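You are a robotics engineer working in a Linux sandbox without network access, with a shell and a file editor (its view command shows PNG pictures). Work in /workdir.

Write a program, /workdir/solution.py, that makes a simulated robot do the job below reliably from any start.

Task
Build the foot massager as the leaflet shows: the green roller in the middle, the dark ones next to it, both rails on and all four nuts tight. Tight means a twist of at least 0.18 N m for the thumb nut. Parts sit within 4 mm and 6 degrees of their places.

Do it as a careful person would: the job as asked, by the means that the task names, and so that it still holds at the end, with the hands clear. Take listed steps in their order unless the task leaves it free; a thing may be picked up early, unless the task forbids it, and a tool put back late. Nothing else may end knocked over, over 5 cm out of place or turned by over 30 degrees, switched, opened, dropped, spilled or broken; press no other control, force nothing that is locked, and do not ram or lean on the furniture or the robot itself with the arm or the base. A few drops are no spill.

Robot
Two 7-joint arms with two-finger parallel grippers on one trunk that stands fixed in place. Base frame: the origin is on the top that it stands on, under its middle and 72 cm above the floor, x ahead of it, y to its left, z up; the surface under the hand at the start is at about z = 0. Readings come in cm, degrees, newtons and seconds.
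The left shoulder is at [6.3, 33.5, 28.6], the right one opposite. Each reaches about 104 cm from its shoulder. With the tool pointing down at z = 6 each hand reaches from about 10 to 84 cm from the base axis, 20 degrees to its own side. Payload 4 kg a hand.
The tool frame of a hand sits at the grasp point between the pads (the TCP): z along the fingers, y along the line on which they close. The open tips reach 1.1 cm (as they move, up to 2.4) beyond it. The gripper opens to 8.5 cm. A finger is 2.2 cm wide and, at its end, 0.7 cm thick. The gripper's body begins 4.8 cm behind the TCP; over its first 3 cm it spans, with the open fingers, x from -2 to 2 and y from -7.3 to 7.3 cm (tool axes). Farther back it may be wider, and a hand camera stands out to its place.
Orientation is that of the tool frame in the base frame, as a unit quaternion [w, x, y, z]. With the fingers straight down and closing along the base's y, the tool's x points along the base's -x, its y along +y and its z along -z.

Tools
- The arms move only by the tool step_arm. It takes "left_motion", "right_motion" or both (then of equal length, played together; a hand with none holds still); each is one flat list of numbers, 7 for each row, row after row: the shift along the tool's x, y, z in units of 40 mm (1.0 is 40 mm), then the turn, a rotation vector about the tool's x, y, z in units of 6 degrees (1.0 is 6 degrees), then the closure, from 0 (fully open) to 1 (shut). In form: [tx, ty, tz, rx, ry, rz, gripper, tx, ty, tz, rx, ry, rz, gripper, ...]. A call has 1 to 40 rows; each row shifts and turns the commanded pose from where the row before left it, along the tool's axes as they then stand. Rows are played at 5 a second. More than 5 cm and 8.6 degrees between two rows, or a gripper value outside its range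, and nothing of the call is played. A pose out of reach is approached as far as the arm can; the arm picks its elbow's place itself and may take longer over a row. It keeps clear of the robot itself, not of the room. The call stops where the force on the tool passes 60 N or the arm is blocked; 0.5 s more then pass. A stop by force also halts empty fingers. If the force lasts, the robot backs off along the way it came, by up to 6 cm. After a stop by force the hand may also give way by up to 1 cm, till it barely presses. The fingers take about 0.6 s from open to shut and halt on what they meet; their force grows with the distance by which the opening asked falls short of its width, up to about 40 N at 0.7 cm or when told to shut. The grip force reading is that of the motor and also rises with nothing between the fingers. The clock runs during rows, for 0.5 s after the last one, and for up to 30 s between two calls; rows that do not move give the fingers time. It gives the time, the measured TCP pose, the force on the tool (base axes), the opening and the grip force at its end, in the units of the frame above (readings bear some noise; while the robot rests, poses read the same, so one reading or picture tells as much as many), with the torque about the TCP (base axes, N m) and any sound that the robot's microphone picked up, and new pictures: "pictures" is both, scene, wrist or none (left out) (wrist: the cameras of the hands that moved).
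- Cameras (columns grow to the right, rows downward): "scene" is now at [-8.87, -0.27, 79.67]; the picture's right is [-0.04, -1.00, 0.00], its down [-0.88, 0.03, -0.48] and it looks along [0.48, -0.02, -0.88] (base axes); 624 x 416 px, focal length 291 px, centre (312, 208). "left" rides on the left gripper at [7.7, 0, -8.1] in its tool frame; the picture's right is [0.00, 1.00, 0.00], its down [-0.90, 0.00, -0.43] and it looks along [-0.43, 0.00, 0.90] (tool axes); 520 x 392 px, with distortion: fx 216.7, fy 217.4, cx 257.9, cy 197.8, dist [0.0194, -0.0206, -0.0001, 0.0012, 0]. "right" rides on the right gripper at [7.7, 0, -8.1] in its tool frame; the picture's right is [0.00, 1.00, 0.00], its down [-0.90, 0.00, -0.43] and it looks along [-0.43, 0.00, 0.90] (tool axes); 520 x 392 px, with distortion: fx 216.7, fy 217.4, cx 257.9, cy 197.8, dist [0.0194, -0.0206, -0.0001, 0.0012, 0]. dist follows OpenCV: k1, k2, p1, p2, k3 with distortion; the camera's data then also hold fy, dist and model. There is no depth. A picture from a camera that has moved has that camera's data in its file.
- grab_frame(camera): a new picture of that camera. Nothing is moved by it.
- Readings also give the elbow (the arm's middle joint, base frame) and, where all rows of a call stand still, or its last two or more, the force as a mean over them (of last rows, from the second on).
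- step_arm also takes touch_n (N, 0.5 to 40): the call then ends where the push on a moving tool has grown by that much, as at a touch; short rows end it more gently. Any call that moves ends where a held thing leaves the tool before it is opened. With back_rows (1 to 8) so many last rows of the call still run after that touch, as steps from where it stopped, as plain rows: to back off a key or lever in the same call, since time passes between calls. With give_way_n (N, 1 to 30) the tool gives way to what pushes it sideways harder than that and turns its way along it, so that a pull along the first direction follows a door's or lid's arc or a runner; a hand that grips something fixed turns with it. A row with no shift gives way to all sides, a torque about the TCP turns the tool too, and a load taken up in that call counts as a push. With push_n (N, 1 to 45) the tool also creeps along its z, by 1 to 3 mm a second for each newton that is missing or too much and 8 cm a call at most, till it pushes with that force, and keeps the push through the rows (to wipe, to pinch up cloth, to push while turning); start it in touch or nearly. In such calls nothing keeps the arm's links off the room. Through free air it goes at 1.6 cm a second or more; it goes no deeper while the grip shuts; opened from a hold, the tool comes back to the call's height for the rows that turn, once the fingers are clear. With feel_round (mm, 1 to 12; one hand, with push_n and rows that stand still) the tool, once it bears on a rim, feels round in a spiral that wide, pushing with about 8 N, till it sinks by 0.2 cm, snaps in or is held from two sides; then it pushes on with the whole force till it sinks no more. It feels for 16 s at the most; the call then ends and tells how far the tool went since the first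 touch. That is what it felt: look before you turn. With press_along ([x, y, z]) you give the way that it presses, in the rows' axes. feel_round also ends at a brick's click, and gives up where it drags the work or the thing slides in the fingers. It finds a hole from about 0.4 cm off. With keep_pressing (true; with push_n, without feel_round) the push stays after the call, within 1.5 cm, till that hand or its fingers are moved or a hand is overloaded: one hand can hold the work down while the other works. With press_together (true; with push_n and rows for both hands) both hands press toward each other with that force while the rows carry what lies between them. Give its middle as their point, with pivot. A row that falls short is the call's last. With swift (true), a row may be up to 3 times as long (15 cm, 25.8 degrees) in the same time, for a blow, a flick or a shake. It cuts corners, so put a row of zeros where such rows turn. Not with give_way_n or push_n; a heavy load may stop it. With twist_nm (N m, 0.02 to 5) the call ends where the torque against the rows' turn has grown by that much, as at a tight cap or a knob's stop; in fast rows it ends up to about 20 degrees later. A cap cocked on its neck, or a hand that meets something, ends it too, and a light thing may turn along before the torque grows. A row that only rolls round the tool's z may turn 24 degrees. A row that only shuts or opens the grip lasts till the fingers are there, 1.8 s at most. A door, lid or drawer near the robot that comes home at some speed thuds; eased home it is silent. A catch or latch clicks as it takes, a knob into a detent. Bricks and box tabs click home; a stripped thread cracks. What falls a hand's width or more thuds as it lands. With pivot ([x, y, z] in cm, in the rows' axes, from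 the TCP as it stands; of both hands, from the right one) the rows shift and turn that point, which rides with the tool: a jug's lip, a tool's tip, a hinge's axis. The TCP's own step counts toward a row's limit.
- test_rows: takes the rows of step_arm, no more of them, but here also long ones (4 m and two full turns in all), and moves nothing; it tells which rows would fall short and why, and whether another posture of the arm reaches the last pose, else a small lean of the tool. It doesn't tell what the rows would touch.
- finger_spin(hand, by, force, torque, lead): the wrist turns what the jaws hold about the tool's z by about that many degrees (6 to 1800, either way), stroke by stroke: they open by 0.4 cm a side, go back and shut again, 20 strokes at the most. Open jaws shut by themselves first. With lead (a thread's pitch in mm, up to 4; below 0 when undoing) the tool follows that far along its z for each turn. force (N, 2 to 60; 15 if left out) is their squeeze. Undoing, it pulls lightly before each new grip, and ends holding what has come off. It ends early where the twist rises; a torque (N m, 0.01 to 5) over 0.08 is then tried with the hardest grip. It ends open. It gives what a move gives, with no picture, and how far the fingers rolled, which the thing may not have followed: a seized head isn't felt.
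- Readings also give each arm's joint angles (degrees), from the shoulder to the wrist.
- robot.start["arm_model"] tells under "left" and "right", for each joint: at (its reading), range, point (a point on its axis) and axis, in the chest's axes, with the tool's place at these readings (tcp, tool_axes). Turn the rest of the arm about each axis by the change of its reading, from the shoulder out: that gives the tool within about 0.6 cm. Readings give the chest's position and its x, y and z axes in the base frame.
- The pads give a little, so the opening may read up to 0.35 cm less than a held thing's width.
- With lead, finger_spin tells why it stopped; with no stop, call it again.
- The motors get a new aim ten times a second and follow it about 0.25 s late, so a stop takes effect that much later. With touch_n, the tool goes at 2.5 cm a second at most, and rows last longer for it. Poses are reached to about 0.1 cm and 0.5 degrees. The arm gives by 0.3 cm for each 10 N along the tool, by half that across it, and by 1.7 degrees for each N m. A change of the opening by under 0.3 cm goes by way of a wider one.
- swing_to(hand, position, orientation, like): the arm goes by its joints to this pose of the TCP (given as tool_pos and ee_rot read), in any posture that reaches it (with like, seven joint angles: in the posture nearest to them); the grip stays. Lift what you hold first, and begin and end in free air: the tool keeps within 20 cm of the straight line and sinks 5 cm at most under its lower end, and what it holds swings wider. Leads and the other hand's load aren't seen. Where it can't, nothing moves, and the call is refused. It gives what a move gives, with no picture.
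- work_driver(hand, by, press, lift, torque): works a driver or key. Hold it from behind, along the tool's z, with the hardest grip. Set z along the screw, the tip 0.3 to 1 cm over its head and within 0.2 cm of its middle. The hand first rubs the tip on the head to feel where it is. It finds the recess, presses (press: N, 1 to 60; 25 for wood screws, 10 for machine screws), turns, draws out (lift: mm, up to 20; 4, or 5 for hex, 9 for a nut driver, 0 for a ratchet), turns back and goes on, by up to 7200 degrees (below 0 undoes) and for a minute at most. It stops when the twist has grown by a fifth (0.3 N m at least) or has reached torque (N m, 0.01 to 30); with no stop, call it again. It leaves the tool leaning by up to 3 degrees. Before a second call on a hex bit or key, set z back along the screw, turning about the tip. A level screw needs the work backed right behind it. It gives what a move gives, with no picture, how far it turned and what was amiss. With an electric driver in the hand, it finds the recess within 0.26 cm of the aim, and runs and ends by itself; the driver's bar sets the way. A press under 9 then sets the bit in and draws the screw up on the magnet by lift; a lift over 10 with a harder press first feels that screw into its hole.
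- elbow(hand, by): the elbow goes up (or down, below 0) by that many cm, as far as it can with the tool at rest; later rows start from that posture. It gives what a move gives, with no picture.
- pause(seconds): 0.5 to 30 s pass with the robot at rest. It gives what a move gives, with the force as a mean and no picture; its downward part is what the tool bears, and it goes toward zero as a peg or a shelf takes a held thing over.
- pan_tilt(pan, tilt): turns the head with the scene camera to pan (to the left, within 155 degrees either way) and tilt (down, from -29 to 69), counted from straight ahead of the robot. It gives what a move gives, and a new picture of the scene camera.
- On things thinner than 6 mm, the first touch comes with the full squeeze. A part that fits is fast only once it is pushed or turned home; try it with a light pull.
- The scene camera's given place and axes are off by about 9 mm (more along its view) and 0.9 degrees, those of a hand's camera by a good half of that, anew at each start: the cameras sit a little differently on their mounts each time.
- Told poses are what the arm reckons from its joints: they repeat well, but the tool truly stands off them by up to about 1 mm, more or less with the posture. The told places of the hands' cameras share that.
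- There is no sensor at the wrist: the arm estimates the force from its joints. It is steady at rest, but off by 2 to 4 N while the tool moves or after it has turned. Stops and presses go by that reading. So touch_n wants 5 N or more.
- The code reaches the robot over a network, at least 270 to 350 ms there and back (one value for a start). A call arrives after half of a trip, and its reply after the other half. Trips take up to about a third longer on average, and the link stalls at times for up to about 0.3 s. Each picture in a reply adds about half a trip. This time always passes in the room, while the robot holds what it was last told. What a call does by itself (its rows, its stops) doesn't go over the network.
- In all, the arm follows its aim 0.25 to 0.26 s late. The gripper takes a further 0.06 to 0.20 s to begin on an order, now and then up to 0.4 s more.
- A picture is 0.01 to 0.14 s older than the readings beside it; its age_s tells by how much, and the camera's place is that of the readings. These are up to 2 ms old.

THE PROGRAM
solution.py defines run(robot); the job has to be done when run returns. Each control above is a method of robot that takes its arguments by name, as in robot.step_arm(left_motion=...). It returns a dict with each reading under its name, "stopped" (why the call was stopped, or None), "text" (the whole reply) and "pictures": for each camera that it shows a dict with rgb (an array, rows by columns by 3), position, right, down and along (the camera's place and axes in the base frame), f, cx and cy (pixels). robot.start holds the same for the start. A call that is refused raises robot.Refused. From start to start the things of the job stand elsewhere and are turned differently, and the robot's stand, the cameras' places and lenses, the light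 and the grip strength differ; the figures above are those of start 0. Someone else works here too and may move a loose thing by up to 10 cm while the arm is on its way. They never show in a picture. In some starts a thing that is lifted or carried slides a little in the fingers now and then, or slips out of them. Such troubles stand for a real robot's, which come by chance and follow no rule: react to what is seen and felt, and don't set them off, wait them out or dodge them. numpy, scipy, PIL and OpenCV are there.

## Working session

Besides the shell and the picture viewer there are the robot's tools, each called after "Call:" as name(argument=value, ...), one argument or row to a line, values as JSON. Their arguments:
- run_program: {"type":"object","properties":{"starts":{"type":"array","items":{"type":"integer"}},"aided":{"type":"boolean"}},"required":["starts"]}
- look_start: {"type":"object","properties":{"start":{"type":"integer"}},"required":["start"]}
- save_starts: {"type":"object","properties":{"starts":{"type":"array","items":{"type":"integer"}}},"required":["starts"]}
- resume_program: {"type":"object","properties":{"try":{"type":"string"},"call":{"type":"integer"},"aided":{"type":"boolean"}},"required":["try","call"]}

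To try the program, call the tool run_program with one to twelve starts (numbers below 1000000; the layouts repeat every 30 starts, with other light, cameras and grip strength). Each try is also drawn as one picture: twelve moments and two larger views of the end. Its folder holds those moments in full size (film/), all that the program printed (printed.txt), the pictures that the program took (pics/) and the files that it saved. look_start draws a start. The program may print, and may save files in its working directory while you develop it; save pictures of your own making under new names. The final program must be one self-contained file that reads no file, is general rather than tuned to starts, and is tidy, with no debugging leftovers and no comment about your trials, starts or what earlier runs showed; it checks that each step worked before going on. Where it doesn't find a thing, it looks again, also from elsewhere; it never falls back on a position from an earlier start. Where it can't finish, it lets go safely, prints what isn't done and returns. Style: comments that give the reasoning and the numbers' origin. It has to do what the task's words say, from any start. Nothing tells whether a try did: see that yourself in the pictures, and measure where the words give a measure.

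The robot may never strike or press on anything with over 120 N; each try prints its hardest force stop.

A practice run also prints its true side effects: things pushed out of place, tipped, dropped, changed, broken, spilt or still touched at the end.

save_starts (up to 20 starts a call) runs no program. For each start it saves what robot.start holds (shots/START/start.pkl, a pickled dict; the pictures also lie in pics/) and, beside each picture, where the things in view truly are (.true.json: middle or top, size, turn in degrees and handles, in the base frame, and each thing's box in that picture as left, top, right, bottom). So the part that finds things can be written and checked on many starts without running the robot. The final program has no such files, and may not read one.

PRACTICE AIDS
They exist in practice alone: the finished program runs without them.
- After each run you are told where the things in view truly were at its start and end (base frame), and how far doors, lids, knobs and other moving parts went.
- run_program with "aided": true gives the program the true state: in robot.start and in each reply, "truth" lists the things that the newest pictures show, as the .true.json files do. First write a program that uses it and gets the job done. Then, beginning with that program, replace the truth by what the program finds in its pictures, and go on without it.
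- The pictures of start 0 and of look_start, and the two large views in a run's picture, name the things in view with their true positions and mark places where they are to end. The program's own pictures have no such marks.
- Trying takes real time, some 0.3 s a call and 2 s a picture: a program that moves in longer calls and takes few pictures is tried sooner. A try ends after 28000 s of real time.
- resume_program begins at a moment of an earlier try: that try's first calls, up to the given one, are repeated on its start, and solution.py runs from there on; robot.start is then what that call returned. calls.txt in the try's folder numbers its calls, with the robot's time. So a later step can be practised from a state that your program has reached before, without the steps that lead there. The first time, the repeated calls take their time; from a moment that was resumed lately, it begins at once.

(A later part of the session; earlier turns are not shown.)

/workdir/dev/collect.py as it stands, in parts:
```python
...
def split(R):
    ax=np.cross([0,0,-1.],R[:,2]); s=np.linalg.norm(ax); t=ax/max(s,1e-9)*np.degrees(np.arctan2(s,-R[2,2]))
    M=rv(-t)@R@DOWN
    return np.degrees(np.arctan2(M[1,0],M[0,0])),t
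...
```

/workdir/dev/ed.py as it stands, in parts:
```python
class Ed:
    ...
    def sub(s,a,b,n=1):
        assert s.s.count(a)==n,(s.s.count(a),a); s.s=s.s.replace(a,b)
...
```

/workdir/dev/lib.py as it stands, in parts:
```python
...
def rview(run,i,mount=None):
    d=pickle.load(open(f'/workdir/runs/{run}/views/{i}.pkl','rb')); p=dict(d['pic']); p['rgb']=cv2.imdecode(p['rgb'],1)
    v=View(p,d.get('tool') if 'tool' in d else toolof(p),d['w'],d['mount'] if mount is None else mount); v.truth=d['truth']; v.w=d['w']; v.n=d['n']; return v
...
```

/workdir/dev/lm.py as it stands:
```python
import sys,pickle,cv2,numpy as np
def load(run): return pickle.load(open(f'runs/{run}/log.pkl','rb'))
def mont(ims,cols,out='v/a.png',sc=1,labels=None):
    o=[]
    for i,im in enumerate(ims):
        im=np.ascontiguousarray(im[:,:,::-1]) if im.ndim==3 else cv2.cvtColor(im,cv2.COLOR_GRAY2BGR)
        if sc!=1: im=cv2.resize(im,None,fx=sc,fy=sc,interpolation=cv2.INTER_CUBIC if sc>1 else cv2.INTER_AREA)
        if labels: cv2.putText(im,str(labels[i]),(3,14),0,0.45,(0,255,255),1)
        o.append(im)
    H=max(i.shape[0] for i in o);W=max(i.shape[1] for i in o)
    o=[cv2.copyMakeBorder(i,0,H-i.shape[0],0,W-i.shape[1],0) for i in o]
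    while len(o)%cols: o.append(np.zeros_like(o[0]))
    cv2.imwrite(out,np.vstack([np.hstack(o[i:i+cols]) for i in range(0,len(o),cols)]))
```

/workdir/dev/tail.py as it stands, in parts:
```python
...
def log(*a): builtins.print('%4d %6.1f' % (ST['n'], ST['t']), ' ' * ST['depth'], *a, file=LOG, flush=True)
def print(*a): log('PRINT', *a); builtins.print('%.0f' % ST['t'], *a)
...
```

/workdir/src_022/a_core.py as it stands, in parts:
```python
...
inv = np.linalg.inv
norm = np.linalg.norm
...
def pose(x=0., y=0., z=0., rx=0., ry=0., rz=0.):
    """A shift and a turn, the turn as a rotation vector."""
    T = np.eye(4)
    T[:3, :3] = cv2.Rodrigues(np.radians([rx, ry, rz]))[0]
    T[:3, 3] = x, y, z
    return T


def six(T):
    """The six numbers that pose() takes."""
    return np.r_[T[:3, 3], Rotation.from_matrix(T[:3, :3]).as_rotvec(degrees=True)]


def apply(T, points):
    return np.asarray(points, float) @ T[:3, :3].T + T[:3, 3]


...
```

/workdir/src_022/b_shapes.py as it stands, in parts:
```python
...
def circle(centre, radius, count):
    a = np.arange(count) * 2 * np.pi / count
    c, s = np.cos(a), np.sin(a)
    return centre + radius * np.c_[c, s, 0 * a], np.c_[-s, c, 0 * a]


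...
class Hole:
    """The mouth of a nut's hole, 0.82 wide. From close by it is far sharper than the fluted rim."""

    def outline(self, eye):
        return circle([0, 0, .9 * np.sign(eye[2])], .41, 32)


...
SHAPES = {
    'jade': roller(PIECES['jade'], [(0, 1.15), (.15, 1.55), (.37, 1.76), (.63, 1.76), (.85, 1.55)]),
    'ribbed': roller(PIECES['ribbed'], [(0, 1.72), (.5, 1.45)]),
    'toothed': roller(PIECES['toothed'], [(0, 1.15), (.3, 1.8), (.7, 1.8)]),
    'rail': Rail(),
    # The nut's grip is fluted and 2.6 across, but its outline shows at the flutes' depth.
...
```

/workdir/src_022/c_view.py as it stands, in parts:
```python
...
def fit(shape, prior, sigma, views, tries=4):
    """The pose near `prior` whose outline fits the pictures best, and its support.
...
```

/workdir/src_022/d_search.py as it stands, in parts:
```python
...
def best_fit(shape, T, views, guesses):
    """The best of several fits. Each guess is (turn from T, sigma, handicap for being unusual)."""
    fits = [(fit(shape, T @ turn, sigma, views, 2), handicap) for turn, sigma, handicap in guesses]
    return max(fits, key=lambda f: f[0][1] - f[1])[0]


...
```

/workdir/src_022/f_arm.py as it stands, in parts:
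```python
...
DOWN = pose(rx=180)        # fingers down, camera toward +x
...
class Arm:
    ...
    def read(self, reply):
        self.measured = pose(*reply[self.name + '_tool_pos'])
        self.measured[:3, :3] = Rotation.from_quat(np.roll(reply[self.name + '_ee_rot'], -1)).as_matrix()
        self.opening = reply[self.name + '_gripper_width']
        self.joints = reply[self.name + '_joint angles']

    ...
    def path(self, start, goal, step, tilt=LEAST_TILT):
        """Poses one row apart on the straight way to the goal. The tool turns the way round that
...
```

```bash
cd /workdir && cat src/e_room.py src/f_arm.py; cat dev/tail.py; cat dev/quick.py dev/drop.py build.sh dev/sum.sh dev/lg.sh
```

```text
# ---------------------------------------------------------------- clearance

def block(T, box, is_round=False):
    """An obstacle: a box in the axes of T, or the cylinder along x that fits into it."""
    low, high = np.array(box[::2], float), np.array(box[1::2], float)
    return inv(T @ pose(*(low + high) / 2)), abs(high - low) / 2, is_round


def clearance(points, blocks):
    """The least distance of the points from the blocks; below zero where they overlap."""
    least = 9.
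    middle = points.mean(0)
    spread = norm(points - middle, axis=1).max()
    for into, half, is_round in blocks:
        if norm(np.maximum(abs(apply(into, middle)) - half, 0)) < spread + least:
            local = abs(apply(into, points))
            over = np.c_[local[:, 0] - half[0], norm(local[:, 1:], axis=1) - half[1]] if is_round else local - half
            least = min(least, (norm(np.maximum(over, 0), axis=1) + np.minimum(over.max(1), 0)).min())
    return least


def lattice(box, step):
    axes = [np.linspace(a, b, 2 + int(abs(b - a) / step)) for a, b in zip(box[::2], box[1::2])]
    return np.stack(np.meshgrid(*axes), -1).reshape(-1, 3)


def hand_points(opening, shut_to=None):
    """Points that fill the hand, and the room its fingers sweep while they shut."""
    fingers = [lattice(box, step) for width in {opening, shut_to or opening}
               for box, step in zip(finger_boxes(width), (.6, 1, 1.5))]
    fingers = np.vstack(fingers)
    knuckles, body, camera = (-2, 2, -7, 7, -9, -5.5), (-4, 4, -4.5, 4.5, -30, -7), (4, 10.3, -3, 3, -12, -7)
    return np.vstack([fingers, fingers * [1, -1, 1]] + [lattice(box, 3) for box in (knuckles, body, camera)])


def part_points(kind):
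    if kind == 'rail':
        return lattice((-13.5, 13.5, -1, 1, -.45, .45), 2)
    if kind == 'nut':
        return np.vstack([circle([0, 0, z], r, 12)[0] for z, r in ((-.9, .8), (-.3, 1.3), (.9, 1.3))])
    rings = [circle([0, 0, x], 1.75, 12)[0] for x in np.linspace(-6.4, 6.4, 7)]
    return np.vstack(rings + [circle([0, 0, x], .3, 4)[0] for x in (-8.1, 8.1)])[:, [2, 0, 1]]


def is_borne(kind, T, blocks):
    """Whether both halves of a part at T touch the blocks, as far as a picture can tell."""
    points = part_points(kind)
    return all(abs(clearance(apply(T, points[end * points[:, 0] > -1]), blocks)) < .9 for end in (-1, 1))


def part_blocks(kind, T):
    if kind == 'rail':
        return [block(T, (-13.5, 13.5, -1, 1, -.45, .45))]
    if kind == 'nut':
        return [block(T @ pose(ry=90), (-.9, .9, -1.3, 1.3, -1.3, 1.3), True)]
    return [block(T, (-x, x, -r, r, -r, r), True) for x, r in ((6.4, 1.7), (8.1, .3))]


def frame_blocks(T):
    boxes = [(-13.5, 13.5, -8.3, 8.3, 0, 1.5)]
    for s in (-1, 1):
        boxes.append((-13.5, 13.5, s * 6.5, s * 8.3, 0, WALL_TOP))
        boxes += [(x - .3, x + .3, s * STUD_Y - .3, s * STUD_Y + .3, 0, STUD_TOP) for x in (-STUD_X, STUD_X)]
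    return [block(T, box) for box in boxes]


def tray_blocks(T, side):
    """The rim, the roller racks, the rail supports and the nut pegs of the tray on that side."""
    rack_end = 4.8 if side > 0 else -1.4                # three notches on the left, two on the right
    boxes = [(x - .9, x + .9, -11.4 * side, rack_end * side, 0, 3.2) for x in (-3.4, 11.4)]
    boxes += [(-10.2, -9.8, y * side - .2, y * side + .2, 0, 1.6) for y in (-8.5, -.5)]
    for s in (-1, 1):
        boxes += [(s * 14.1, s * 14.5, -13, 13, 0, 1.15), (-14.5, 14.5, s * 12.6, s * 13, 0, 1.15),
                  (s * 10.6, s * 11.4, 8 * side, 12 * side, 0, 1.7)]
    return [block(T, box) for box in boxes]


def leaflet_blocks(T):
    """The leaflet, which leans back by 27 degrees from its foot, and the cabinet behind it."""
    return [block(T @ pose(ry=27), (0, 1, -21, 21, 0, 30)), block(T, (8.5, 40, -27, 27, 0, 60))]


# The head's pole and the two arm stands: the robot keeps clear of them, but not what it carries.
STANDS = [block(pose(x, y, ry=-90), (0, 30, -r, r, -r, r), True)
          for x, y, r in ((0, 0, 5), (6.3, 33.5, 5.5), (6.3, -33.5, 5.5))]


# ---------------------------------------------------------------- the arms

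DOWN = pose(rx=180)        # fingers down, camera toward +x
WRIST = 30.95              # from the TCP back to the wrist's centre
UPPER_ARM, FOREARM = 42.1, 31.4
NEAREST, FARTHEST = 25.3, 72.5     # the elbow's stops keep the wrist 24.3 to 73.5 from the shoulder
LEAST_TILT = 8             # of the upper arm: upright, it is in line with the first joint and the elbow strays
ROLL_LIMIT = 150           # the last joint turns 175 degrees each way


def hand_at(x, y, z, facing=0.):
    """The tool pointing down, with its camera on the side of `facing`."""
    return pose(x, y, z, rz=facing) @ DOWN


def raised(T, by):
    return pose(z=by) @ T


def facing_and_lean(T):
    """Splits the tool's orientation into a turn about the vertical and a lean (a rotation vector)."""
    axis = np.cross(-UP, T[:3, 2])
    lean = unit(axis) * np.degrees(np.arctan2(norm(axis), -T[2, 2]))
    return heading((pose(0, 0, 0, *-lean) @ T)[:, 0]), lean


class Arm:
    def __init__(self, name, reply):
        self.name, self.side = name, 1 if name == 'left' else -1
        self.shoulder = np.array([6.3, 33.5 * self.side, 28.6])
        self.mount = np.zeros(6)
        self.read(reply)
        self.T = self.measured         # where the rows so far have put the tool
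        self.settled = self.T          # where it was when the joints were last read
        self.readings = 1              # how many readings that rests on
        self.width = OPEN              # the opening asked for
        self.load = self.grip = None   # the kind of part it holds, and the tool's pose in that part's axes

    def read(self, reply):
        self.measured = pose(*reply[self.name + '_tool_pos'])
        self.measured[:3, :3] = Rotation.from_quat(np.roll(reply[self.name + '_ee_rot'], -1)).as_matrix()
        self.opening = reply[self.name + '_gripper_width']
        self.joints = reply[self.name + '_joint angles']

    def settle(self, afresh):
        """Brings T into line with the reading. Each move ends about 0.05 off, each time in another
        direction, so readings are averaged, unless the tool was stopped or moved by other means."""
        off = six(inv(self.T) @ self.measured)
        self.readings = 1 if afresh or norm(off[:3]) > .4 or norm(off[3:]) > 2 else min(self.readings + 1, 4)
        self.T = self.settled = self.T @ pose(*off / self.readings)

    def wrist(self, T):
        return T[:3, 3] - WRIST * T[:3, 2] - self.shoulder

    def roll(self, T):
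        """About how far the last joint is turned in this pose."""
        return wrap(facing_and_lean(T)[0] - heading(self.wrist(T)))

    def bend(self, T):
        """The angle between the forearm and the tool in this pose, with the elbow up."""
        wrist = self.wrist(T)
        along, reach = unit(wrist), norm(wrist)
        drop = np.arccos((reach ** 2 + FOREARM ** 2 - UPPER_ARM ** 2) / (2 * reach * FOREARM))
        forearm = np.cos(drop) * along + np.sin(drop) * unit(along * along[2] - UP)
        return np.degrees(np.arccos(np.clip(forearm @ T[:3, 2], -1, 1)))

    def way_out(self, T, tilt=LEAST_TILT, margin=0.):
        """The level shift that takes the wrist far enough from both shoulders; zero if it is."""
        wrist = self.wrist(T)
        elbow = apply(pose(ry=tilt), UPPER_ARM * UP)
        own = max(np.sqrt(max(0, NEAREST ** 2 - wrist[2] ** 2)),
                  np.sqrt(max(0, FOREARM ** 2 - (wrist[2] - elbow[2]) ** 2)) + elbow[0])
        # Nearer than 17 to the other shoulder, it meets the other arm.
        zones = (wrist * [1, 1, 0], own), (wrist * [1, 1, 0] + [0, 2 * self.shoulder[1], 0], 17)
        return sum(unit(away) * max(0, radius + margin - norm(away)) for away, radius in zones)

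    def reaches(self, T):
        # The wrist bends by 117 degrees at most, and when it is straight its two rolls whirl.
        return (norm(self.wrist(T)) < FARTHEST and not self.way_out(T, margin=.4).any()
                and abs(self.roll(T)) < ROLL_LIMIT and 10 < self.bend(T) < 112)

    def is_twisted(self):
        """Whether the upper arm has rolled so far that the first joint may run into its stop."""
        return abs(self.joints[2]) > 45 or self.joints[1] < -15

    def points(self):
        """The hand and what it holds, in the tool's axes."""
        hand = hand_points(self.opening)
        return np.vstack([hand, apply(inv(self.grip), part_points(self.load))]) if self.load else hand

    def path(self, start, goal, step, tilt=LEAST_TILT):
        """Poses one row apart on the straight way to the goal. The tool turns the way round that
        the wrist allows, and swerves where the wrist would come too near a shoulder."""
        (facing, lean), (_, goal_lean) = facing_and_lean(start), facing_and_lean(goal)
        roll = self.roll(start)
        if start is self.settled:                       # near a half turn only the joint tells which way
            joint = -self.side * self.joints[6]
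            roll = joint + wrap(roll - joint)
        turn = self.roll(goal) - roll + wrap(heading(self.wrist(goal)) - heading(self.wrist(start)))
        shift = goal[:3, 3] - start[:3, 3]
        rows = max(norm(shift) / step, np.hypot(turn, norm(goal_lean - lean)) / 8, .1)
        poses, last, astray = [start], start, self.way_out(start, tilt)
        for u in np.linspace(0, 1, int(rows * 12) + 2)[1:]:
            T = pose(*start[:3, 3] + u * shift, *lean + u * (goal_lean - lean)) @ hand_at(0, 0, 0, facing + u * turn)
            T[:3, 3] += self.way_out(T, tilt) - (1 - u) * astray
            stride = six(inv(poses[-1]) @ T)
            if last is not poses[-1] and (norm(stride[:3]) > step or norm(stride[3:]) > 8.3):
                poses.append(last)
            last = T
        return poses[1:] + [last]

    def rows(self, goals, step=4.5, tilt=LEAST_TILT):
        """Rows through the goals, with a still row at each so that no corner is cut."""
        rows = []
        for goal in goals:
            for T in self.path(self.T, goal, step, tilt):
                rows.append([*six(inv(self.T) @ T) / [4, 4, 4, 6, 6, 6], self.still()[6]])
                self.T = T
            rows.append(self.still())
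        return rows

    def still(self):
        return [0.] * 6 + [1 - self.width / OPEN]



# ======================= development logging (not part of the final program)
import pickle, time, traceback, builtins, functools, os
np.set_printoptions(precision=2, suppress=True, linewidth=200)
LOG = open('log.txt', 'w'); JOINTS = open('joints.txt', 'w'); ST = {'t': 0, 'n': 0, 'truth': None, 'depth': 0}; VIEWS = []; T0 = time.time()
def log(*a): builtins.print('%4d %6.1f' % (ST['n'], ST['t']), ' ' * ST['depth'], *a, file=LOG, flush=True)
def print(*a): log('PRINT', *a); builtins.print('%.0f' % ST['t'], *a)
def fmt(a):
    if isinstance(a, np.ndarray) and a.shape == (4, 4):
        if a[2, 2] < -.3: f, l = facing_and_lean(a); return '<%.2f %.2f %.2f f%.1f l%.0f>' % (*a[:3, 3], f, norm(l))
        return '<%.2f %.2f %.2f h%.1f s%.1f>' % (*a[:3, 3], heading(a[:, 0]), slant(a))
    if isinstance(a, Arm): return a.name
    if isinstance(a, Plan): return '%.1f %s %s grip%s w%.1f gap%.2f' % (a.cost, a.arm.name, fmt(a.tool), six(a.grip @ inv(DOWN)).round(1), a.opening, a.gap)
    if isinstance(a, View): return 'v%d' % a.id
    if isinstance(a, (list, tuple)): return '[' + ' '.join(map(fmt, a)) + ']'
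    if isinstance(a, (float, np.floating)): return '%.2f' % a
    if isinstance(a, Job): return ''
    if isinstance(a, dict): return ''
    if isinstance(a, (Frame, Rail, Turned, Hole)): return next((k for k, v in SHAPES.items() if v is a), 'frame')
    return str(a)
def near(name, p):
    c = [t for t in ST['truth'] or [] if name in t['name'] and 'tray' not in t['name']]
    if not c: return ''
    t = min(c, key=lambda t: norm(t['centre'] - p)); return 'TRUE %s y%s t%s' % (t['centre'], t['yaw'], t['tilt'])
def trace(owner, name, enter=False, extra=None, brief=False):
    f = owner[name] if isinstance(owner, dict) else getattr(owner, name)
    @functools.wraps(f)
    def g(*a, **k):
        if enter: log('>', name, fmt(a), 'real %.0f cpu %.0f' % (time.time() - T0, time.process_time()))
        ST['depth'] += 1
        try: r = f(*a, **k)
        finally: ST['depth'] -= 1
        if extra or not enter: log(name, '' if enter else fmt([x for x in (a[:3] if brief else a) if not isinstance(x, np.ndarray)]), '->', fmt(r), extra(r, *a) if extra else '')
        return r
    if isinstance(owner, dict): owner[name] = g
    else: setattr(owner, name, g)
_vi = View.__init__
def _init(self, picture, tool, width, mount):
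    _vi(self, picture, tool, width, mount); self.id = len(VIEWS)
    p = dict(picture); p['rgb'] = cv2.imencode('.png', picture['rgb'])[1]
    VIEWS.append(1); os.makedirs('views', exist_ok=True)
    pickle.dump({'pic': p, 'w': width, 'tool': tool, 'mount': mount.copy(), 'truth': ST['truth'], 'n': ST['n']}, open('views/%d.pkl' % self.id, 'wb'))
View.__init__ = _init
G = globals()
trace(G, 'calibrate', extra=lambda r, v, f: str(v[0].mount))
trace(G, 'fit_loose', extra=lambda r, k, T, v, b: near(k, T[:3, 3]), brief=True)
trace(G, 'best_fit', brief=True)
_fit = fit
def fit(shape, prior, sigma, views, tries=4):
    r = _fit(shape, prior, sigma, views, tries); caller = traceback.extract_stack(limit=2)[0].name
    if caller in ('check_rail', 'mount_roller'): log(' fit', caller, fmt(views), six(inv(prior) @ r[0]), '%.2f' % r[1], near('rail' if isinstance(shape, Rail) else 'roller', r[0][:3, 3]))
    return r
for n in 'mount_roller mount_rail mount_nut shove_rollers survey put_down clear_up straighten tighten get_bearings check_rail gauge_nut lower drag'.split():
    if hasattr(Job, n): trace(Job, n, True)
trace(Job, 'plan'); trace(Job, 'search_frame', extra=lambda r, j, *a: fmt(j.frame)); trace(Job, 'nut_height', extra=lambda r, j, a, s: near('nut', j.nut_pose(s)[:3, 3])); trace(Job, 'free_spot')
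trace(Job, 'fit_frame', extra=lambda r, *a: near('frame', r[0][:3, 3]))
trace(Job, 'see_load', extra=lambda r, j, a, v: 'in tool %s ' % six(inv(DOWN @ a.grip)) + near(a.load, (v.tool @ inv(a.grip))[:3, 3]))
trace(Job, 'feel', extra=lambda r, j, a, g, *x: fmt(g) + ' at ' + fmt(a.measured))
trace(Job, 'height_over'); trace(Job, 'set_fingers', extra=lambda r, j, a, w: a.opening)
trace(Job, 'search_parts', extra=lambda r, j, *a: ' '.join(k + fmt(v) for k, v in j.loose.items() if v) + ' trays ' + fmt(list(j.trays.values())) + ' leaflet ' + fmt(j.leaflet))
_untwist = Job.untwist
def _keep(self):
    os.makedirs('state', exist_ok=True)
    pickle.dump(({k: v for k, v in self.__dict__.items() if k not in ('robot', 'arms', 'attempt', 'failures')}, [a.__dict__ for a in self.arms]), open('state/%d.pkl' % ST['n'], 'wb'))
    if self.leaflet is not None or self.trays: log('STATE')
    _untwist(self)
Job.untwist = _keep
class Proxy:
    def __init__(self, robot): self._r = robot; self.start = robot.start; self.Refused = robot.Refused
    def __getattr__(self, name):
        def call(**k):
            try: r = getattr(self._r, name)(**k)
            except self._r.Refused as e: log('REFUSED', name, e); raise
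            ST['n'] += 1; ST['t'] = r.get('clock', ST['t']); ST['truth'] = r.get('truth') or ST['truth']
            odd = {a: b for a, b in r.items() if not a.startswith(('left_', 'right_', 'chest', 'head')) and 'joints allow' not in a and a not in ('text', 'clock', 'pictures', 'truth', 'stopped')}
            builtins.print(ST['n'], name, *[(r.get(h + '_tool_pos'), r.get(h + '_joint angles'), r.get(h + '_gripper_width'), r.get(h + '_contact_force')) for h in ('left', 'right') if h + '_motion' in k or k.get('hand') == h], r['stopped'], file=JOINTS, flush=True)
            odd = {a: b for a, b in odd.items() if 'changed by as much' not in a + str(b) and not ('touch_n' in k and a.startswith('stopped in row'))}
            if name != 'step_arm' or odd or (r['stopped'] and 'touch_n' not in k):
                h = k.get('hand') or ('left' if 'left_motion' in k else 'right')
                log('CALL', name, {a: b for a, b in k.items() if 'motion' not in a}, r['stopped'], odd, r.get(h + '_tool_pos'), r.get(h + '_joint angles'), r.get(h + '_gripper_width'))
            return r
        return call
_run = run
def run(robot):
    cv2.setNumThreads(1)
    try: G.get('experiment', _run)(Proxy(robot))
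    except Exception: log(traceback.format_exc()); builtins.print(traceback.format_exc()[-600:])
    log('END real %.0f cpu %.0f' % (time.time() - T0, time.process_time()))

def _quick(self, stud):
    log('quick tighten'); self.tight.append(stud)
Job.tighten = _quick

# practice only: lets a carried part fall now and then, to exercise the recovery
DROP = {'p': {'jade': .25, 'ribbed': .25, 'toothed': .3, 'rail': .45, 'nut': .4}, 'rng': None, 'last': -99, 'count': collections.Counter()}
_play = Job.play
def _dropping(self, rows, look=False, **options):
    if DROP['rng'] is None: DROP['rng'] = np.random.default_rng(int(abs(self.robot.start['pictures']['scene']['f']) * 1000))
    rng, arm = DROP['rng'], next(iter(rows)); own = rows[arm]
    stack = [f.name for f in traceback.extract_stack()]
    if arm.load and 'travel' in stack and 'line_up' in stack and len(own) > 10 and not DROP['count'][arm.load] > (arm.load == 'nut') and rng.random() < DROP['p'][arm.load]:
        r = int(len(own) * (rng.uniform(.6, .95) if rng.random() < .6 else rng.uniform(.1, .6)))
        wide = 1 - (arm.opening + 1.5) / OPEN; DROP['count'][arm.load] += 1
        rows = {arm: own[:r] + [row[:6] + [wide] for row in own[r:r + 2]] + [[0.] * 6 + [wide]] * 3 + [[0.] * 6 + [1.]] * 5}
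        log('INJECT', arm.load, r, len(own)); kind = arm.load
        try: return _play(self, rows, True)
        finally: log('FELL', fmt(arm.measured), near({'jade': 'jade', 'ribbed': 'ribbed', 'toothed': 'toothed'}.get(kind, kind), arm.measured[:3, 3]))
    return _play(self, rows, look, **options)
Job.play = _dropping
#!/bin/bash
cd /workdir; cat src/*.py > solution.py; [ "$1" = final ] || cat dev/tail.py "$@" >> solution.py; python -m py_compile solution.py; wc -l solution.py
#!/bin/bash
# summary of a run's logs
for d in /workdir/runs/$1_start*; do echo "== $(basename $d) $(tail -n1 $d/log.txt)"; grep "height_over\|> mount_\|feel_round\|nut_height\|> straighten\|check_rail \[v\|> put_down\|> survey\|PRINT\|> shove" $d/log.txt | awk '{ if ($3==">") printf "|%d %s: ", $2, substr($4,1,12); else if ($3=="CALL") printf "FR "; else if ($3=="PRINT") printf "!! "; else if ($3=="fit") { match($0, /\] \[[^]]*\]/); split(substr($0,RSTART+3,RLENGTH-4),a," "); printf "[z%s p%s] ", a[3], a[5] } else if ($3=="nut_height") printf "NH%s ", $9; else if ($NF!=last) printf "%s ", $NF; last=$NF }' | sed 's/mount_//g; s/straighten: /S /g; s/shove_roller: /sh /g'; echo; done
#!/bin/bash
# lg.sh RUN_startS from to
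grep -v "best_fit\|search_parts\|search_frame\|swing_to" /workdir/runs/$1/log.txt | awk -v a=$2 -v b=$3 '$2>=a&&$2<=b' | cut -c1-${4:-210}
```

```bash
cd /workdir && ls -t dev | head -20; ls -t /tmp/*.py 2>/dev/null | head; cat dev/lib.py; grep -h "see_load" runs/022_start104/log.txt | tail -8 | cut -c1-200; grep -n -B3 "see_load" runs/022_start104/log.txt | tail -12 | cut -c1-200
```

```text
solution_022.py
replay_search.py
tail.py
drop.py
jr.py
mkresume.py
railset.py
lg.sh
sum.sh
lib.py
ed.py
exp.py
quick.py
t13.py
t12.py
t11.py
t10.py
t9.py
t8.py
cal00.pkl
/tmp/a.py
/tmp/e.py
/tmp/t7.py
/tmp/t6.py
/tmp/t5.py
/tmp/t4.py
/tmp/t3.py
/tmp/t2.py
/tmp/t1.py
/tmp/edit.py
import sys,glob,pickle,time
for f in sorted(glob.glob('/workdir/src/*.py')): exec(compile(open(f).read(),f,'exec'))
sys.path.insert(0,'/workdir/dev')
from lm import load,mont
np.set_printoptions(precision=2,suppress=True,linewidth=200)
S=(1,2,3,4,6,11,15,19,23,24,25,28)
def overlay(v,items,sc=2,mask=True):
    im=v.rgb.copy()
    if mask: im[v.clear==0]=im[v.clear==0]*.7+[0,0,50]
    im=cv2.resize(im.astype(np.uint8),None,fx=sc,fy=sc,interpolation=cv2.INTER_CUBIC)
    for shape,T,*c in items:
        for u in v.trace(shape,T)[1]:
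            u=(u+.5)*sc-.5; cv2.circle(im,(int(round(u[0])),int(round(u[1]))),1,c[0] if c else (0,255,255),-1)
    return im
def crop(v,im,c,half,sc=2):
    u=np.round(v.project(np.array(c,float))*sc).astype(int); im=cv2.copyMakeBorder(im,1000,1000,1000,1000,0); u=np.clip(u,-500,1500)+1000
    return im[u[1]-half[1]:u[1]+half[1],u[0]-half[0]:u[0]+half[0]]
def truth(L,name):
    out={}
    for d in L:
        for t in d['truth'] or []:
            if name in t['name'] and 'tray' not in t['name'].replace(name,''): out[tuple(t['centre'])]=t
    return list(out.values())
CAMERA = pose(7.7, 0, -8.15, -20.0, -20.0, 88.33)
def toolof(p):
    T=np.eye(4); T[:3,:3]=Rotation.from_matrix(np.array([p['right'],p['down'],p['along']]).T).as_matrix(); T[:3,3]=p['position']; return T@inv(CAMERA)
def rview(run,i,mount=None):
    d=pickle.load(open(f'/workdir/runs/{run}/views/{i}.pkl','rb')); p=dict(d['pic']); p['rgb']=cv2.imdecode(p['rgb'],1)
    v=View(p,d.get('tool') if 'tool' in d else toolof(p),d['w'],d['mount'] if mount is None else mount); v.truth=d['truth']; v.w=d['w']; v.n=d['n']; return v
def zoom(v,c,half,sc,items=(),mask=False):
    u=v.project(np.array(c,float)); M=np.array([[sc,0,half*sc-u[0]*sc],[0,sc,half*sc-u[1]*sc]],float)
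    src=v.rgb.copy()
    if mask: src[v.clear==0]=src[v.clear==0]*.7+[0,0,50]
    im=cv2.warpAffine(src.clip(0,255).astype(np.uint8),M,(int(2*half*sc),int(2*half*sc)),flags=cv2.INTER_CUBIC)
    for shape,T,*col in items:
        for p in v.trace(shape,T)[1]:
            q=M@[*p,1]; cv2.circle(im,(int(round(q[0])),int(round(q[1]))),1,col[0] if col else (0,255,255),-1)
    return im
def save(name,ims,n=3):
    while len(ims)%n: ims=ims+[0*ims[0]]
    cv2.imwrite('/workdir/v/'+name,np.vstack([np.hstack(ims[i:i+n]) for i in range(0,len(ims),n)])[...,::-1])
 188  636.6   see_load [ left v58] -> None in tool [-0.25  0.02  2.4   0.04  3.55  0.11] TRUE [44.5, 12.8, 8.8] y67.0 t5
 215  711.1    see_load [ right v66] -> None in tool [ 0.05 -0.02  2.07  0.11  1.44  0.12] TRUE [29.6, 0.2, 8.7] y-111.0 t0
 219  718.1   see_load [ right v67] -> None in tool [-0.05 -0.    2.21  0.12  2.2   0.12] TRUE [29.4, -4.4, 8.8] y-111.0 t2
 241  942.6    see_load [ right v71] -> None in tool [-0.12  0.03  2.12 -0.08  1.18  0.05] TRUE [44.1, 8.2, 8.7] y-156.0 t1
 245  949.5   see_load [ right v72] -> None in tool [-0.11 -0.    2.17 -0.08  2.09  0.04] TRUE [44.2, 12.7, 8.7] y-156.0 t1
 267 1175.8    see_load [ left v76] -> None in tool [-0.17  0.04  2.28 -0.13 17.18 -0.12] TRUE [29.5, 8.1, 8.7] y-90.0 t0
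 268 1177.5    see_load [ left v77] -> None in tool [-0.21  0.01  2.29 -0.14 17.05 -0.12] TRUE [29.7, 8.0, 8.9] y-90.0 t5
 272 1184.4   see_load [ left v78] -> None in tool [-0.16  0.01  2.26 -0.15 17.   -0.11] TRUE [29.6, 12.5, 8.8] y-90.0 t5
301- 265 1169.9   set_fingers [ left 0] -> None 2.59
302- 266 1171.6   > gauge_nut [ left [-1 -1]] real 1666 cpu 77
303- 267 1175.8     best_fit [frame [v76]] -> [<29.43 8.03 8.60 h0.5 s5.2> 0.82] 
304: 267 1175.8    see_load [ left v76] -> None in tool [-0.17  0.04  2.28 -0.13 17.18 -0.12] TRUE [29.5, 8.1, 8.7] y-90.0 t0
305- 267 1175.8    fit_frame [ [v76] [0.25 0.25 0.06 0.15 0.15 0.60]] -> [<36.94 4.13 -0.02 h-89.6 s0.0> 0.82] TRUE [37.0, 4.2, 3.5] y-90.0 t0
306- 268 1177.5     best_fit [frame [v77]] -> [<29.54 7.97 8.77 h0.5 s0.2> 0.82] 
307: 268 1177.5    see_load [ left v77] -> None in tool [-0.21  0.01  2.29 -0.14 17.05 -0.12] TRUE [29.7, 8.0, 8.9] y-90.0 t5
--
309- 270 1181.4    feel [ left 0.25] -> 0.78 <30.39 8.01 7.92 f0.2 l17> at <30.47 8.01 8.69 f0.3 l17>
310- 270 1181.4    height_over [ left] -> -0.03 
311- 272 1184.4    best_fit [frame [v78]] -> [<29.49 12.47 8.72 h0.5 s0.2> 0.79] 
312: 272 1184.4   see_load [ left v78] -> None in tool [-0.16  0.01  2.26 -0.15 17.   -0.11] TRUE [29.6, 12.5, 8.8] y-90.0 t5
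```

```bash
cd /workdir && cat /tmp/a.py | head -50; echo ------; cat /tmp/e.py | head -30
```

```text
exec(open('/workdir/dev/lib.py').read())
import os,re
cv2.setNumThreads(1)
rows=[]; ims=[]
for run in sorted(glob.glob('/workdir/runs/022_start*')):
    run=os.path.basename(run); L=open(f'/workdir/runs/{run}/log.txt').read().split('\n'); grip=None
    for i,l in enumerate(L):
        m=re.search(r'plan \[ nut.*grip\[([^\]]*)\]',l)
        if m: grip=np.array(m.group(1).split(),float)
        if '> gauge_nut' in l:
            l2=next(x for x in L[i:] if 'see_load' in x); vid=int(re.search(r'v(\d+)\]',l2).group(1))
            h=float(next(x for x in L[i:] if 'height_over' in x).split()[-1])
            v=rview(run,vid); G=pose(*grip)@DOWN; prior=v.tool@inv(G)
            t=min((t for t in v.truth if 'nut' in t['name']),key=lambda t:norm(t['centre']-prior[:3,3]))
            r=[fit(Hole(),prior,s,[v],2) for s in ([.2,.08,.03,.3,2,0],[.4,.08,.4,.3,15,0])]
            o=[six(inv(prior)@T) for T,_ in r]
            print(run[9:],vid,'true d',apply(inv(prior),t['centre']).round(1),'t',t['tilt'],'| narrow %.2f x%.2f p%.1f | wide %.2f x%.2f z%.2f p%.1f | gauge %.2f'%(r[0][1],o[0][0],o[0][4],r[1][1],o[1][0],o[1][2],o[1][4],h))
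            if r[1][1]>r[0][1]+.05 or len(ims)<2: ims.append(zoom(v,apply(prior,[0,0,.9]),40,5,[(Hole(),r[0][0]),(Hole(),r[1][0],(255,0,255))]))
save('a.png',ims[:8],4)
------
import sys; sys.path.insert(0,'/workdir/dev')
from ed import Ed
with Ed('src/d_search.py') as e:
    e.sub("""        for heights in np.arange(1.4, 7)[:, None] if kind == 'nut' else itertools.product((1.5, 5, 8.5), repeat=2):
""","""        levels = np.linspace(1.5, 5.5 + long / 4, 3)    # what leans on the frame ends above it
        for heights in np.arange(1.4, 7)[:, None] if kind == 'nut' else itertools.product(levels, repeat=2):
""")
with Ed('src/g_job.py') as e:
    e.sub("""            except Mishap as mishap:
                print(f'Trying again: {mishap}.')""","""            except (Mishap, self.robot.Refused) as mishap:
                print(f'Trying again: {mishap}.')""")
```

```bash
cd /workdir && cat > /tmp/b.py <<'EOF'
exec(open('/workdir/dev/lib.py').read())
import os,re
cv2.setNumThreads(1)
class H2:
    def __init__(s,r): s.r=r
    def outline(s,eye): return circle([0,0,.9*np.sign(eye[2])],s.r,32)
R=[]
for run in sorted(glob.glob('/workdir/runs/022_start*')):
    run=os.path.basename(run); L=open(f'/workdir/runs/{run}/log.txt').read().split('\n'); grip=None
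    for i,l in enumerate(L):
        m=re.search(r'plan \[ nut.*grip\[([^\]]*)\]',l)
        if m: grip=np.array(m.group(1).split(),float)
        if '> gauge_nut' in l:
            l2=next(x for x in L[i:] if 'see_load' in x); vid=int(re.search(r'v(\d+)\]',l2).group(1))
            v=rview(run,vid); G=pose(*grip)@DOWN; prior=v.tool@inv(G)
            t=min((t for t in v.truth if 'nut' in t['name']),key=lambda t:norm(t['centre']-prior[:3,3]))
            d=apply(inv(prior),t['centre']); out=[]
            for rad in (.41,.39):
                r=[fit(H2(rad),prior,s,[v],2) for s in ([.2,.08,.03,.3,2,0],[.4,.08,.03,.3,15,0])]
                o=[six(inv(prior)@T) for T,_ in r]
                out+= [r[0][1],o[0][0]-d[0],o[0][4],r[1][1],o[1][0]-d[0],o[1][4]]
            R.append([t['tilt'],d[2]]+out)
            if abs(out[3]-out[0])>.04 or t['tilt']>2: print(run[9:],vid,'t',t['tilt'],'dz %.1f'%d[2],np.array(out).round(2))
R=np.array(R); ok=R[:,0]<2
print(len(R),R[ok].mean(0),R[ok].std(0),abs(R[ok]).max(0),sep='\n')
EOF
python /tmp/b.py
```

```text
104 56 t 1 dz 0.0 [ 0.72 -0.06 -1.48  0.79  0.01 -6.31  0.83 -0.07 -0.77  0.84 -0.04 -2.8 ]
104 76 t 0 dz 0.0 [ 0.75  0.03 -2.16  0.81  0.07 -5.55  0.83  0.02 -1.52  0.85  0.04 -3.6 ]
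108 62 t 11 dz 0.2 [ 0.68 -0.37 -1.57  0.86 -0.24 -9.97  0.77 -0.36 -1.32  0.84 -0.28 -6.62]
113 57 t 0 dz -0.3 [ 0.69  0.1  -1.14  0.78  0.2  -7.65  0.83  0.1  -0.63  0.84  0.14 -3.27]
92 65 t 1 dz -0.1 [ 0.74  0.09 -1.55  0.8   0.16 -6.06  0.84  0.08 -0.78  0.85  0.12 -2.74]
92 76 t 0 dz -0.0 [ 0.71  0.05 -2.21  0.79  0.11 -6.41  0.82  0.04 -1.62  0.84  0.08 -4.03]
95 56 t 1 dz -0.1 [ 0.76  0.17 -1.27  0.8   0.24 -5.94  0.85  0.16 -0.42  0.85  0.18 -1.79]
95 67 t 0 dz 0.0 [ 0.76  0.14 -1.88  0.82  0.19 -5.46  0.84  0.13 -1.29  0.86  0.17 -3.44]
49
[ 0.34  0.    0.82 -0.01 -0.8   0.84  0.02 -2.56  0.84 -0.01  0.1   0.85 -0.03  1.08]
[0.47 0.09 0.04 0.1  0.77 0.02 0.12 2.71 0.03 0.1  0.78 0.01 0.12 3.24]
[1.   0.33 0.86 0.22 2.21 0.86 0.24 7.65 0.86 0.23 1.62 0.86 0.27 8.95]
```

```bash
cd /workdir && sed -i 's/for rad in (.41,.39)/for rad in (.40,)/; s/>.04 or/>.03 or/' /tmp/b.py && python /tmp/b.py
```

```text
104 56 t 1 dz 0.0 [ 0.79 -0.07 -1.18  0.82 -0.01 -4.68]
104 76 t 0 dz 0.0 [ 0.8   0.02 -1.88  0.83  0.06 -4.66]
108 62 t 11 dz 0.2 [ 0.74 -0.36 -1.52  0.86 -0.26 -8.31]
113 57 t 0 dz -0.3 [ 0.77  0.1  -1.01  0.81  0.17 -5.46]
116 68 t 0 dz 0.1 [ 0.79 -0.08  1.1   0.84 -0.17  6.44]
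92 76 t 0 dz -0.0 [ 0.78  0.05 -1.97  0.82  0.1  -5.32]
95 67 t 0 dz 0.0 [ 0.81  0.14 -1.64  0.84  0.18 -4.49]
98 57 t 0 dz 0.1 [ 0.8  -0.08  1.04  0.84 -0.15  5.4 ]
49
[ 0.34  0.    0.84 -0.01 -0.35  0.85 -0.   -0.8 ]
[0.47 0.09 0.02 0.1  0.82 0.01 0.12 2.96]
[1.   0.33 0.86 0.23 1.97 0.86 0.24 6.44]
```

```bash
cd /workdir && grep -n "finger_spin\|nut_height\|PRINT" runs/022_start104/log.txt | cut -c1-420 | head -12
```

```text
177: 169  475.5   CALL finger_spin {'hand': 'right', 'by': 1700, 'lead': 1.0} None {'fingers rolled': 890.0, 'strokes': 6} [44.51, -4.05, 8.96] [65.2, 44.1, 45.8, 98.1, -37.4, 54.1, -174.9] 3.85
178: 170  547.4   CALL finger_spin {'hand': 'right', 'by': 1200, 'lead': 1.0, 'torque': 0.3} None {'fingers rolled': 900.0, 'strokes': 6} [44.51, -4.04, 8.76] [65.5, 45.0, 46.9, 97.6, -38.6, 55.3, -174.0] 3.85
179: 171  595.8   CALL finger_spin {'hand': 'right', 'by': 1200, 'lead': 1.0, 'torque': 0.3} the twist at the wrist rose to the torque asked for {'fingers rolled': 373.0, 'strokes': 5} [44.47, -4.05, 8.58] [39.6, 37.9, 3.8, 97.1, -2.7, 45.1, -42.6] 3.71
182: 175  603.0   nut_height [ right [1 1]] -> 0.01 TRUE [44.5, -4.1, 6.6] y-121.0 t0
213: 196  650.9   CALL finger_spin {'hand': 'left', 'by': 1700, 'lead': 1.0} the grip shut on nothing {'fingers rolled': 0.0, 'strokes': 0} [44.3, 12.62, 9.27] [23.4, 33.0, -6.7, 106.4, 6.0, 40.7, -34.3] 0.0
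214: 197  653.2   CALL finger_spin {'hand': 'left', 'by': 1200, 'lead': 1.0, 'torque': 0.3} the jaws are shut, and hold nothing {'fingers rolled': 0.0, 'strokes': 0} [44.31, 12.6, 9.27] [23.4, 33.0, -6.7, 106.4, 6.0, 40.7, -34.3] 0.0
215: 198  655.5   CALL finger_spin {'hand': 'left', 'by': 1200, 'lead': 1.0, 'torque': 0.3} the jaws are shut, and hold nothing {'fingers rolled': 0.0, 'strokes': 0} [44.31, 12.6, 9.27] [23.4, 33.0, -6.7, 106.4, 6.0, 40.7, -34.3] 0.0
216: 199  658.0   CALL finger_spin {'hand': 'left', 'by': 1200, 'lead': 1.0, 'torque': 0.3} the jaws are shut, and hold nothing {'fingers rolled': 0.0, 'strokes': 0} [44.31, 12.6, 9.27] [23.4, 33.0, -6.7, 106.4, 6.0, 40.7, -34.3] 0.0
219: 203  665.6   nut_height [ left [-1 1]] -> -0.65 TRUE [51.2, 13.7, 0.9] y68.0 t0
220: 203  665.6  PRINT Trying again: the nut did not get tight.
256: 227  793.6   CALL finger_spin {'hand': 'right', 'by': 1700, 'lead': 1.0} None {'fingers rolled': 890.0, 'strokes': 6} [29.59, -4.25, 8.76] [89.9, 37.7, 56.6, 119.7, -44.0, 46.3, -175.4] 3.71
257: 228  865.0   CALL finger_spin {'hand': 'right', 'by': 1200, 'lead': 1.0, 'torque': 0.3} None {'fingers rolled': 900.0, 'strokes': 6} [29.56, -4.25, 8.48] [88.7, 38.0, 55.7, 119.4, -44.1, 46.8, -175.2] 3.71
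```

```bash
cd /workdir && cat > /tmp/e.py <<'EOF'
import sys; sys.path.insert(0,'/workdir/dev')
from ed import Ed
with Ed('src/b_shapes.py') as e:
    e.sub('''"""The mouth of a nut's hole, 0.82 wide. From''','''"""The mouth of a nut's hole, 0.8 wide. From''')
    e.sub("np.sign(eye[2])], .41, 32)","np.sign(eye[2])], .4, 32)")
with Ed('src/g_job.py') as e:
    e.sub("""        if kind == 'nut':
            shape, sigmas = Hole(), ([.2, .08, .03, .3, 2, 0], [.4, .08, .4, .3, 15, 0])
        else:
            shape, sigmas = SHAPES[kind], ([.25, .08, .15, .2, 1.2, .4], [1.2, .08, .6, .2, 7, .4])
        T, share = best_fit(shape, prior, [view], [(pose(), sigmas[0], 0), (pose(), sigmas[1], .05)])
""","""        if kind == 'nut':                               # its depth is felt, not seen: see gauge_nut
            shape, firm, slid, handicap = Hole(), [.2, .08, .03, .3, 2, 0], [.4, .08, .03, .3, 15, 0], .08
        else:
            shape, firm, slid, handicap = SHAPES[kind], [.25, .08, .15, .2, 1.2, .4], [1.2, .08, .6, .2, 7, .4], .05
        T, share = best_fit(shape, prior, [view], [(pose(), firm, 0), (pose(), slid, handicap)])
""")
EOF
python /tmp/e.py && ./build.sh dev/quick.py dev/drop.py && cat layouts.txt | head -40
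```

```text
1717 solution.py
== 0 [46.34, 42.27, 30.06] [45.37, -7.61, 27.97] [-2.2, 61.3] [-0.02, -0.01, 28.57] 290.8 216.7
    massager frame [36.3, 3.3, 3.5] [27.0, 16.6, 6.9] -86.0 0 [0.0, 6.9]
    ribbed roller  [40.0, 39.4, 2.9] [3.4, 16.2, 3.4] -90.0 0 [1.2, 4.6]
    toothed roller [40.0, 33.2, 2.9] [3.4, 16.2, 3.4] -90.0 0 [1.2, 4.6]
    ribbed roller  [40.0, 27.0, 2.9] [3.4, 16.2, 3.4] -90.0 0 [1.2, 4.6]
    cover rail     [36.0, 46.5, 2.2] [27.0, 2.0, 0.9] 0.0 0 [1.7, 2.6]
    toothed roller [40.0, -17.0, 2.9] [3.4, 16.2, 3.4] -90.0 0 [1.2, 4.6]
    jade roller    [40.0, -23.2, 2.9] [3.4, 16.2, 3.4] -90.0 0 [1.2, 4.6]
    cover rail     [34.5, -40.5, 1.5] [27.0, 2.0, 0.9] -22.0 5 [0.0, 3.0]
    thumb nut      [26.0, 28.0, 1.4] [2.6, 2.6, 1.8] -90.0 0 [0.5, 2.3]
    thumb nut      [26.0, 36.0, 1.4] [2.6, 2.6, 1.8] -90.0 0 [0.5, 2.3]
    thumb nut      [26.0, -18.0, 1.4] [2.6, 2.6, 1.8] -90.0 0 [0.5, 2.3]
    thumb nut      [26.8, -23.6, 1.4] [2.6, 2.6, 1.8] -131.0 0 [0.5, 2.3]
    foot massager  [60.9, 5.0, 13.3] [42.0, 19.3, 26.5] -90.0 0 [0.0, 26.5]
== 1 [53.0, 32.59, 28.52] [36.21, -10.16, 35.54] [0.1, 58.2] [-0.02, -0.0, 28.58] 267.1 216.7
    massager frame [28.1, -0.1, 3.5] [27.0, 16.6, 6.9] -88.0 0 [0.0, 6.9]
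    ribbed roller  [35.0, 34.4, 2.9] [3.4, 16.2, 3.4] -90.0 0 [1.2, 4.6]
    toothed roller [35.0, 28.2, 2.9] [3.4, 16.2, 3.4] -90.0 0 [1.2, 4.6]
    ribbed roller  [35.0, 22.0, 2.9] [3.4, 16.2, 3.4] -90.0 0 [1.2, 4.6]
    cover rail     [31.0, 41.5, 2.2] [27.0, 2.0, 0.9] 0.0 0 [1.7, 2.6]
    toothed roller [35.0, -22.0, 2.9] [3.4, 16.2, 3.4] -90.0 0 [1.2, 4.6]
    jade roller    [35.0, -28.2, 2.9] [3.4, 16.2, 3.4] -90.0 0 [1.2, 4.6]
    cover rail     [37.6, -44.0, 1.5] [27.0, 2.0, 0.9] -113.0 3 [0.5, 2.6]
    thumb nut      [21.0, 23.0, 1.4] [2.6, 2.6, 1.8] -90.0 0 [0.5, 2.3]
    thumb nut      [21.0, 31.0, 1.4] [2.6, 2.6, 1.8] -90.0 0 [0.5, 2.3]
    thumb nut      [19.6, -16.8, 1.1] [2.6, 2.6, 1.8] 124.0 52 [-0.8, 3.0]
    thumb nut      [19.9, -36.0, 1.4] [2.6, 2.6, 1.8] -16.0 0 [0.5, 2.3]
== 2 [44.22, 12.6, 24.94] [44.86, -30.66, 29.52] [-8.7, 59.2] [0.0, -0.01, 28.56] 247.7 216.7
    massager frame [28.5, -10.0, 3.5] [27.0, 16.6, 6.9] -90.0 0 [0.0, 6.9]
    ribbed roller  [35.0, 24.4, 2.9] [3.4, 16.2, 3.4] -90.0 0 [1.2, 4.6]
    toothed roller [35.0, 18.2, 2.9] [3.4, 16.2, 3.4] -90.0 0 [1.2, 4.6]
    ribbed roller  [35.0, 12.0, 2.9] [3.4, 16.2, 3.4] -90.0 0 [1.2, 4.6]
    cover rail     [31.0, 31.5, 2.2] [27.0, 2.0, 0.9] 0.0 0 [1.7, 2.6]
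    toothed roller [35.0, -32.0, 2.9] [3.4, 16.2, 3.4] -90.0 0 [1.2, 4.6]
    jade roller    [43.9, -42.4, 2.7] [3.4, 16.2, 3.4] -45.0 8 [0.2, 5.2]
    cover rail     [31.0, -51.5, 2.2] [27.0, 2.0, 0.9] 0.0 0 [1.7, 2.6]
    thumb nut      [21.0, 13.0, 1.4] [2.6, 2.6, 1.8] -90.0 0 [0.5, 2.3]
    thumb nut      [21.0, 21.0, 1.4] [2.6, 2.6, 1.8] -90.0 0 [0.5, 2.3]
    thumb nut      [24.8, -26.8, 0.9] [2.6, 2.6, 1.8] -72.0 0 [0.0, 1.8]
    thumb nut      [24.3, -44.3, 1.4] [2.6, 2.6, 1.8] -176.0 0 [0.5, 2.3]
```

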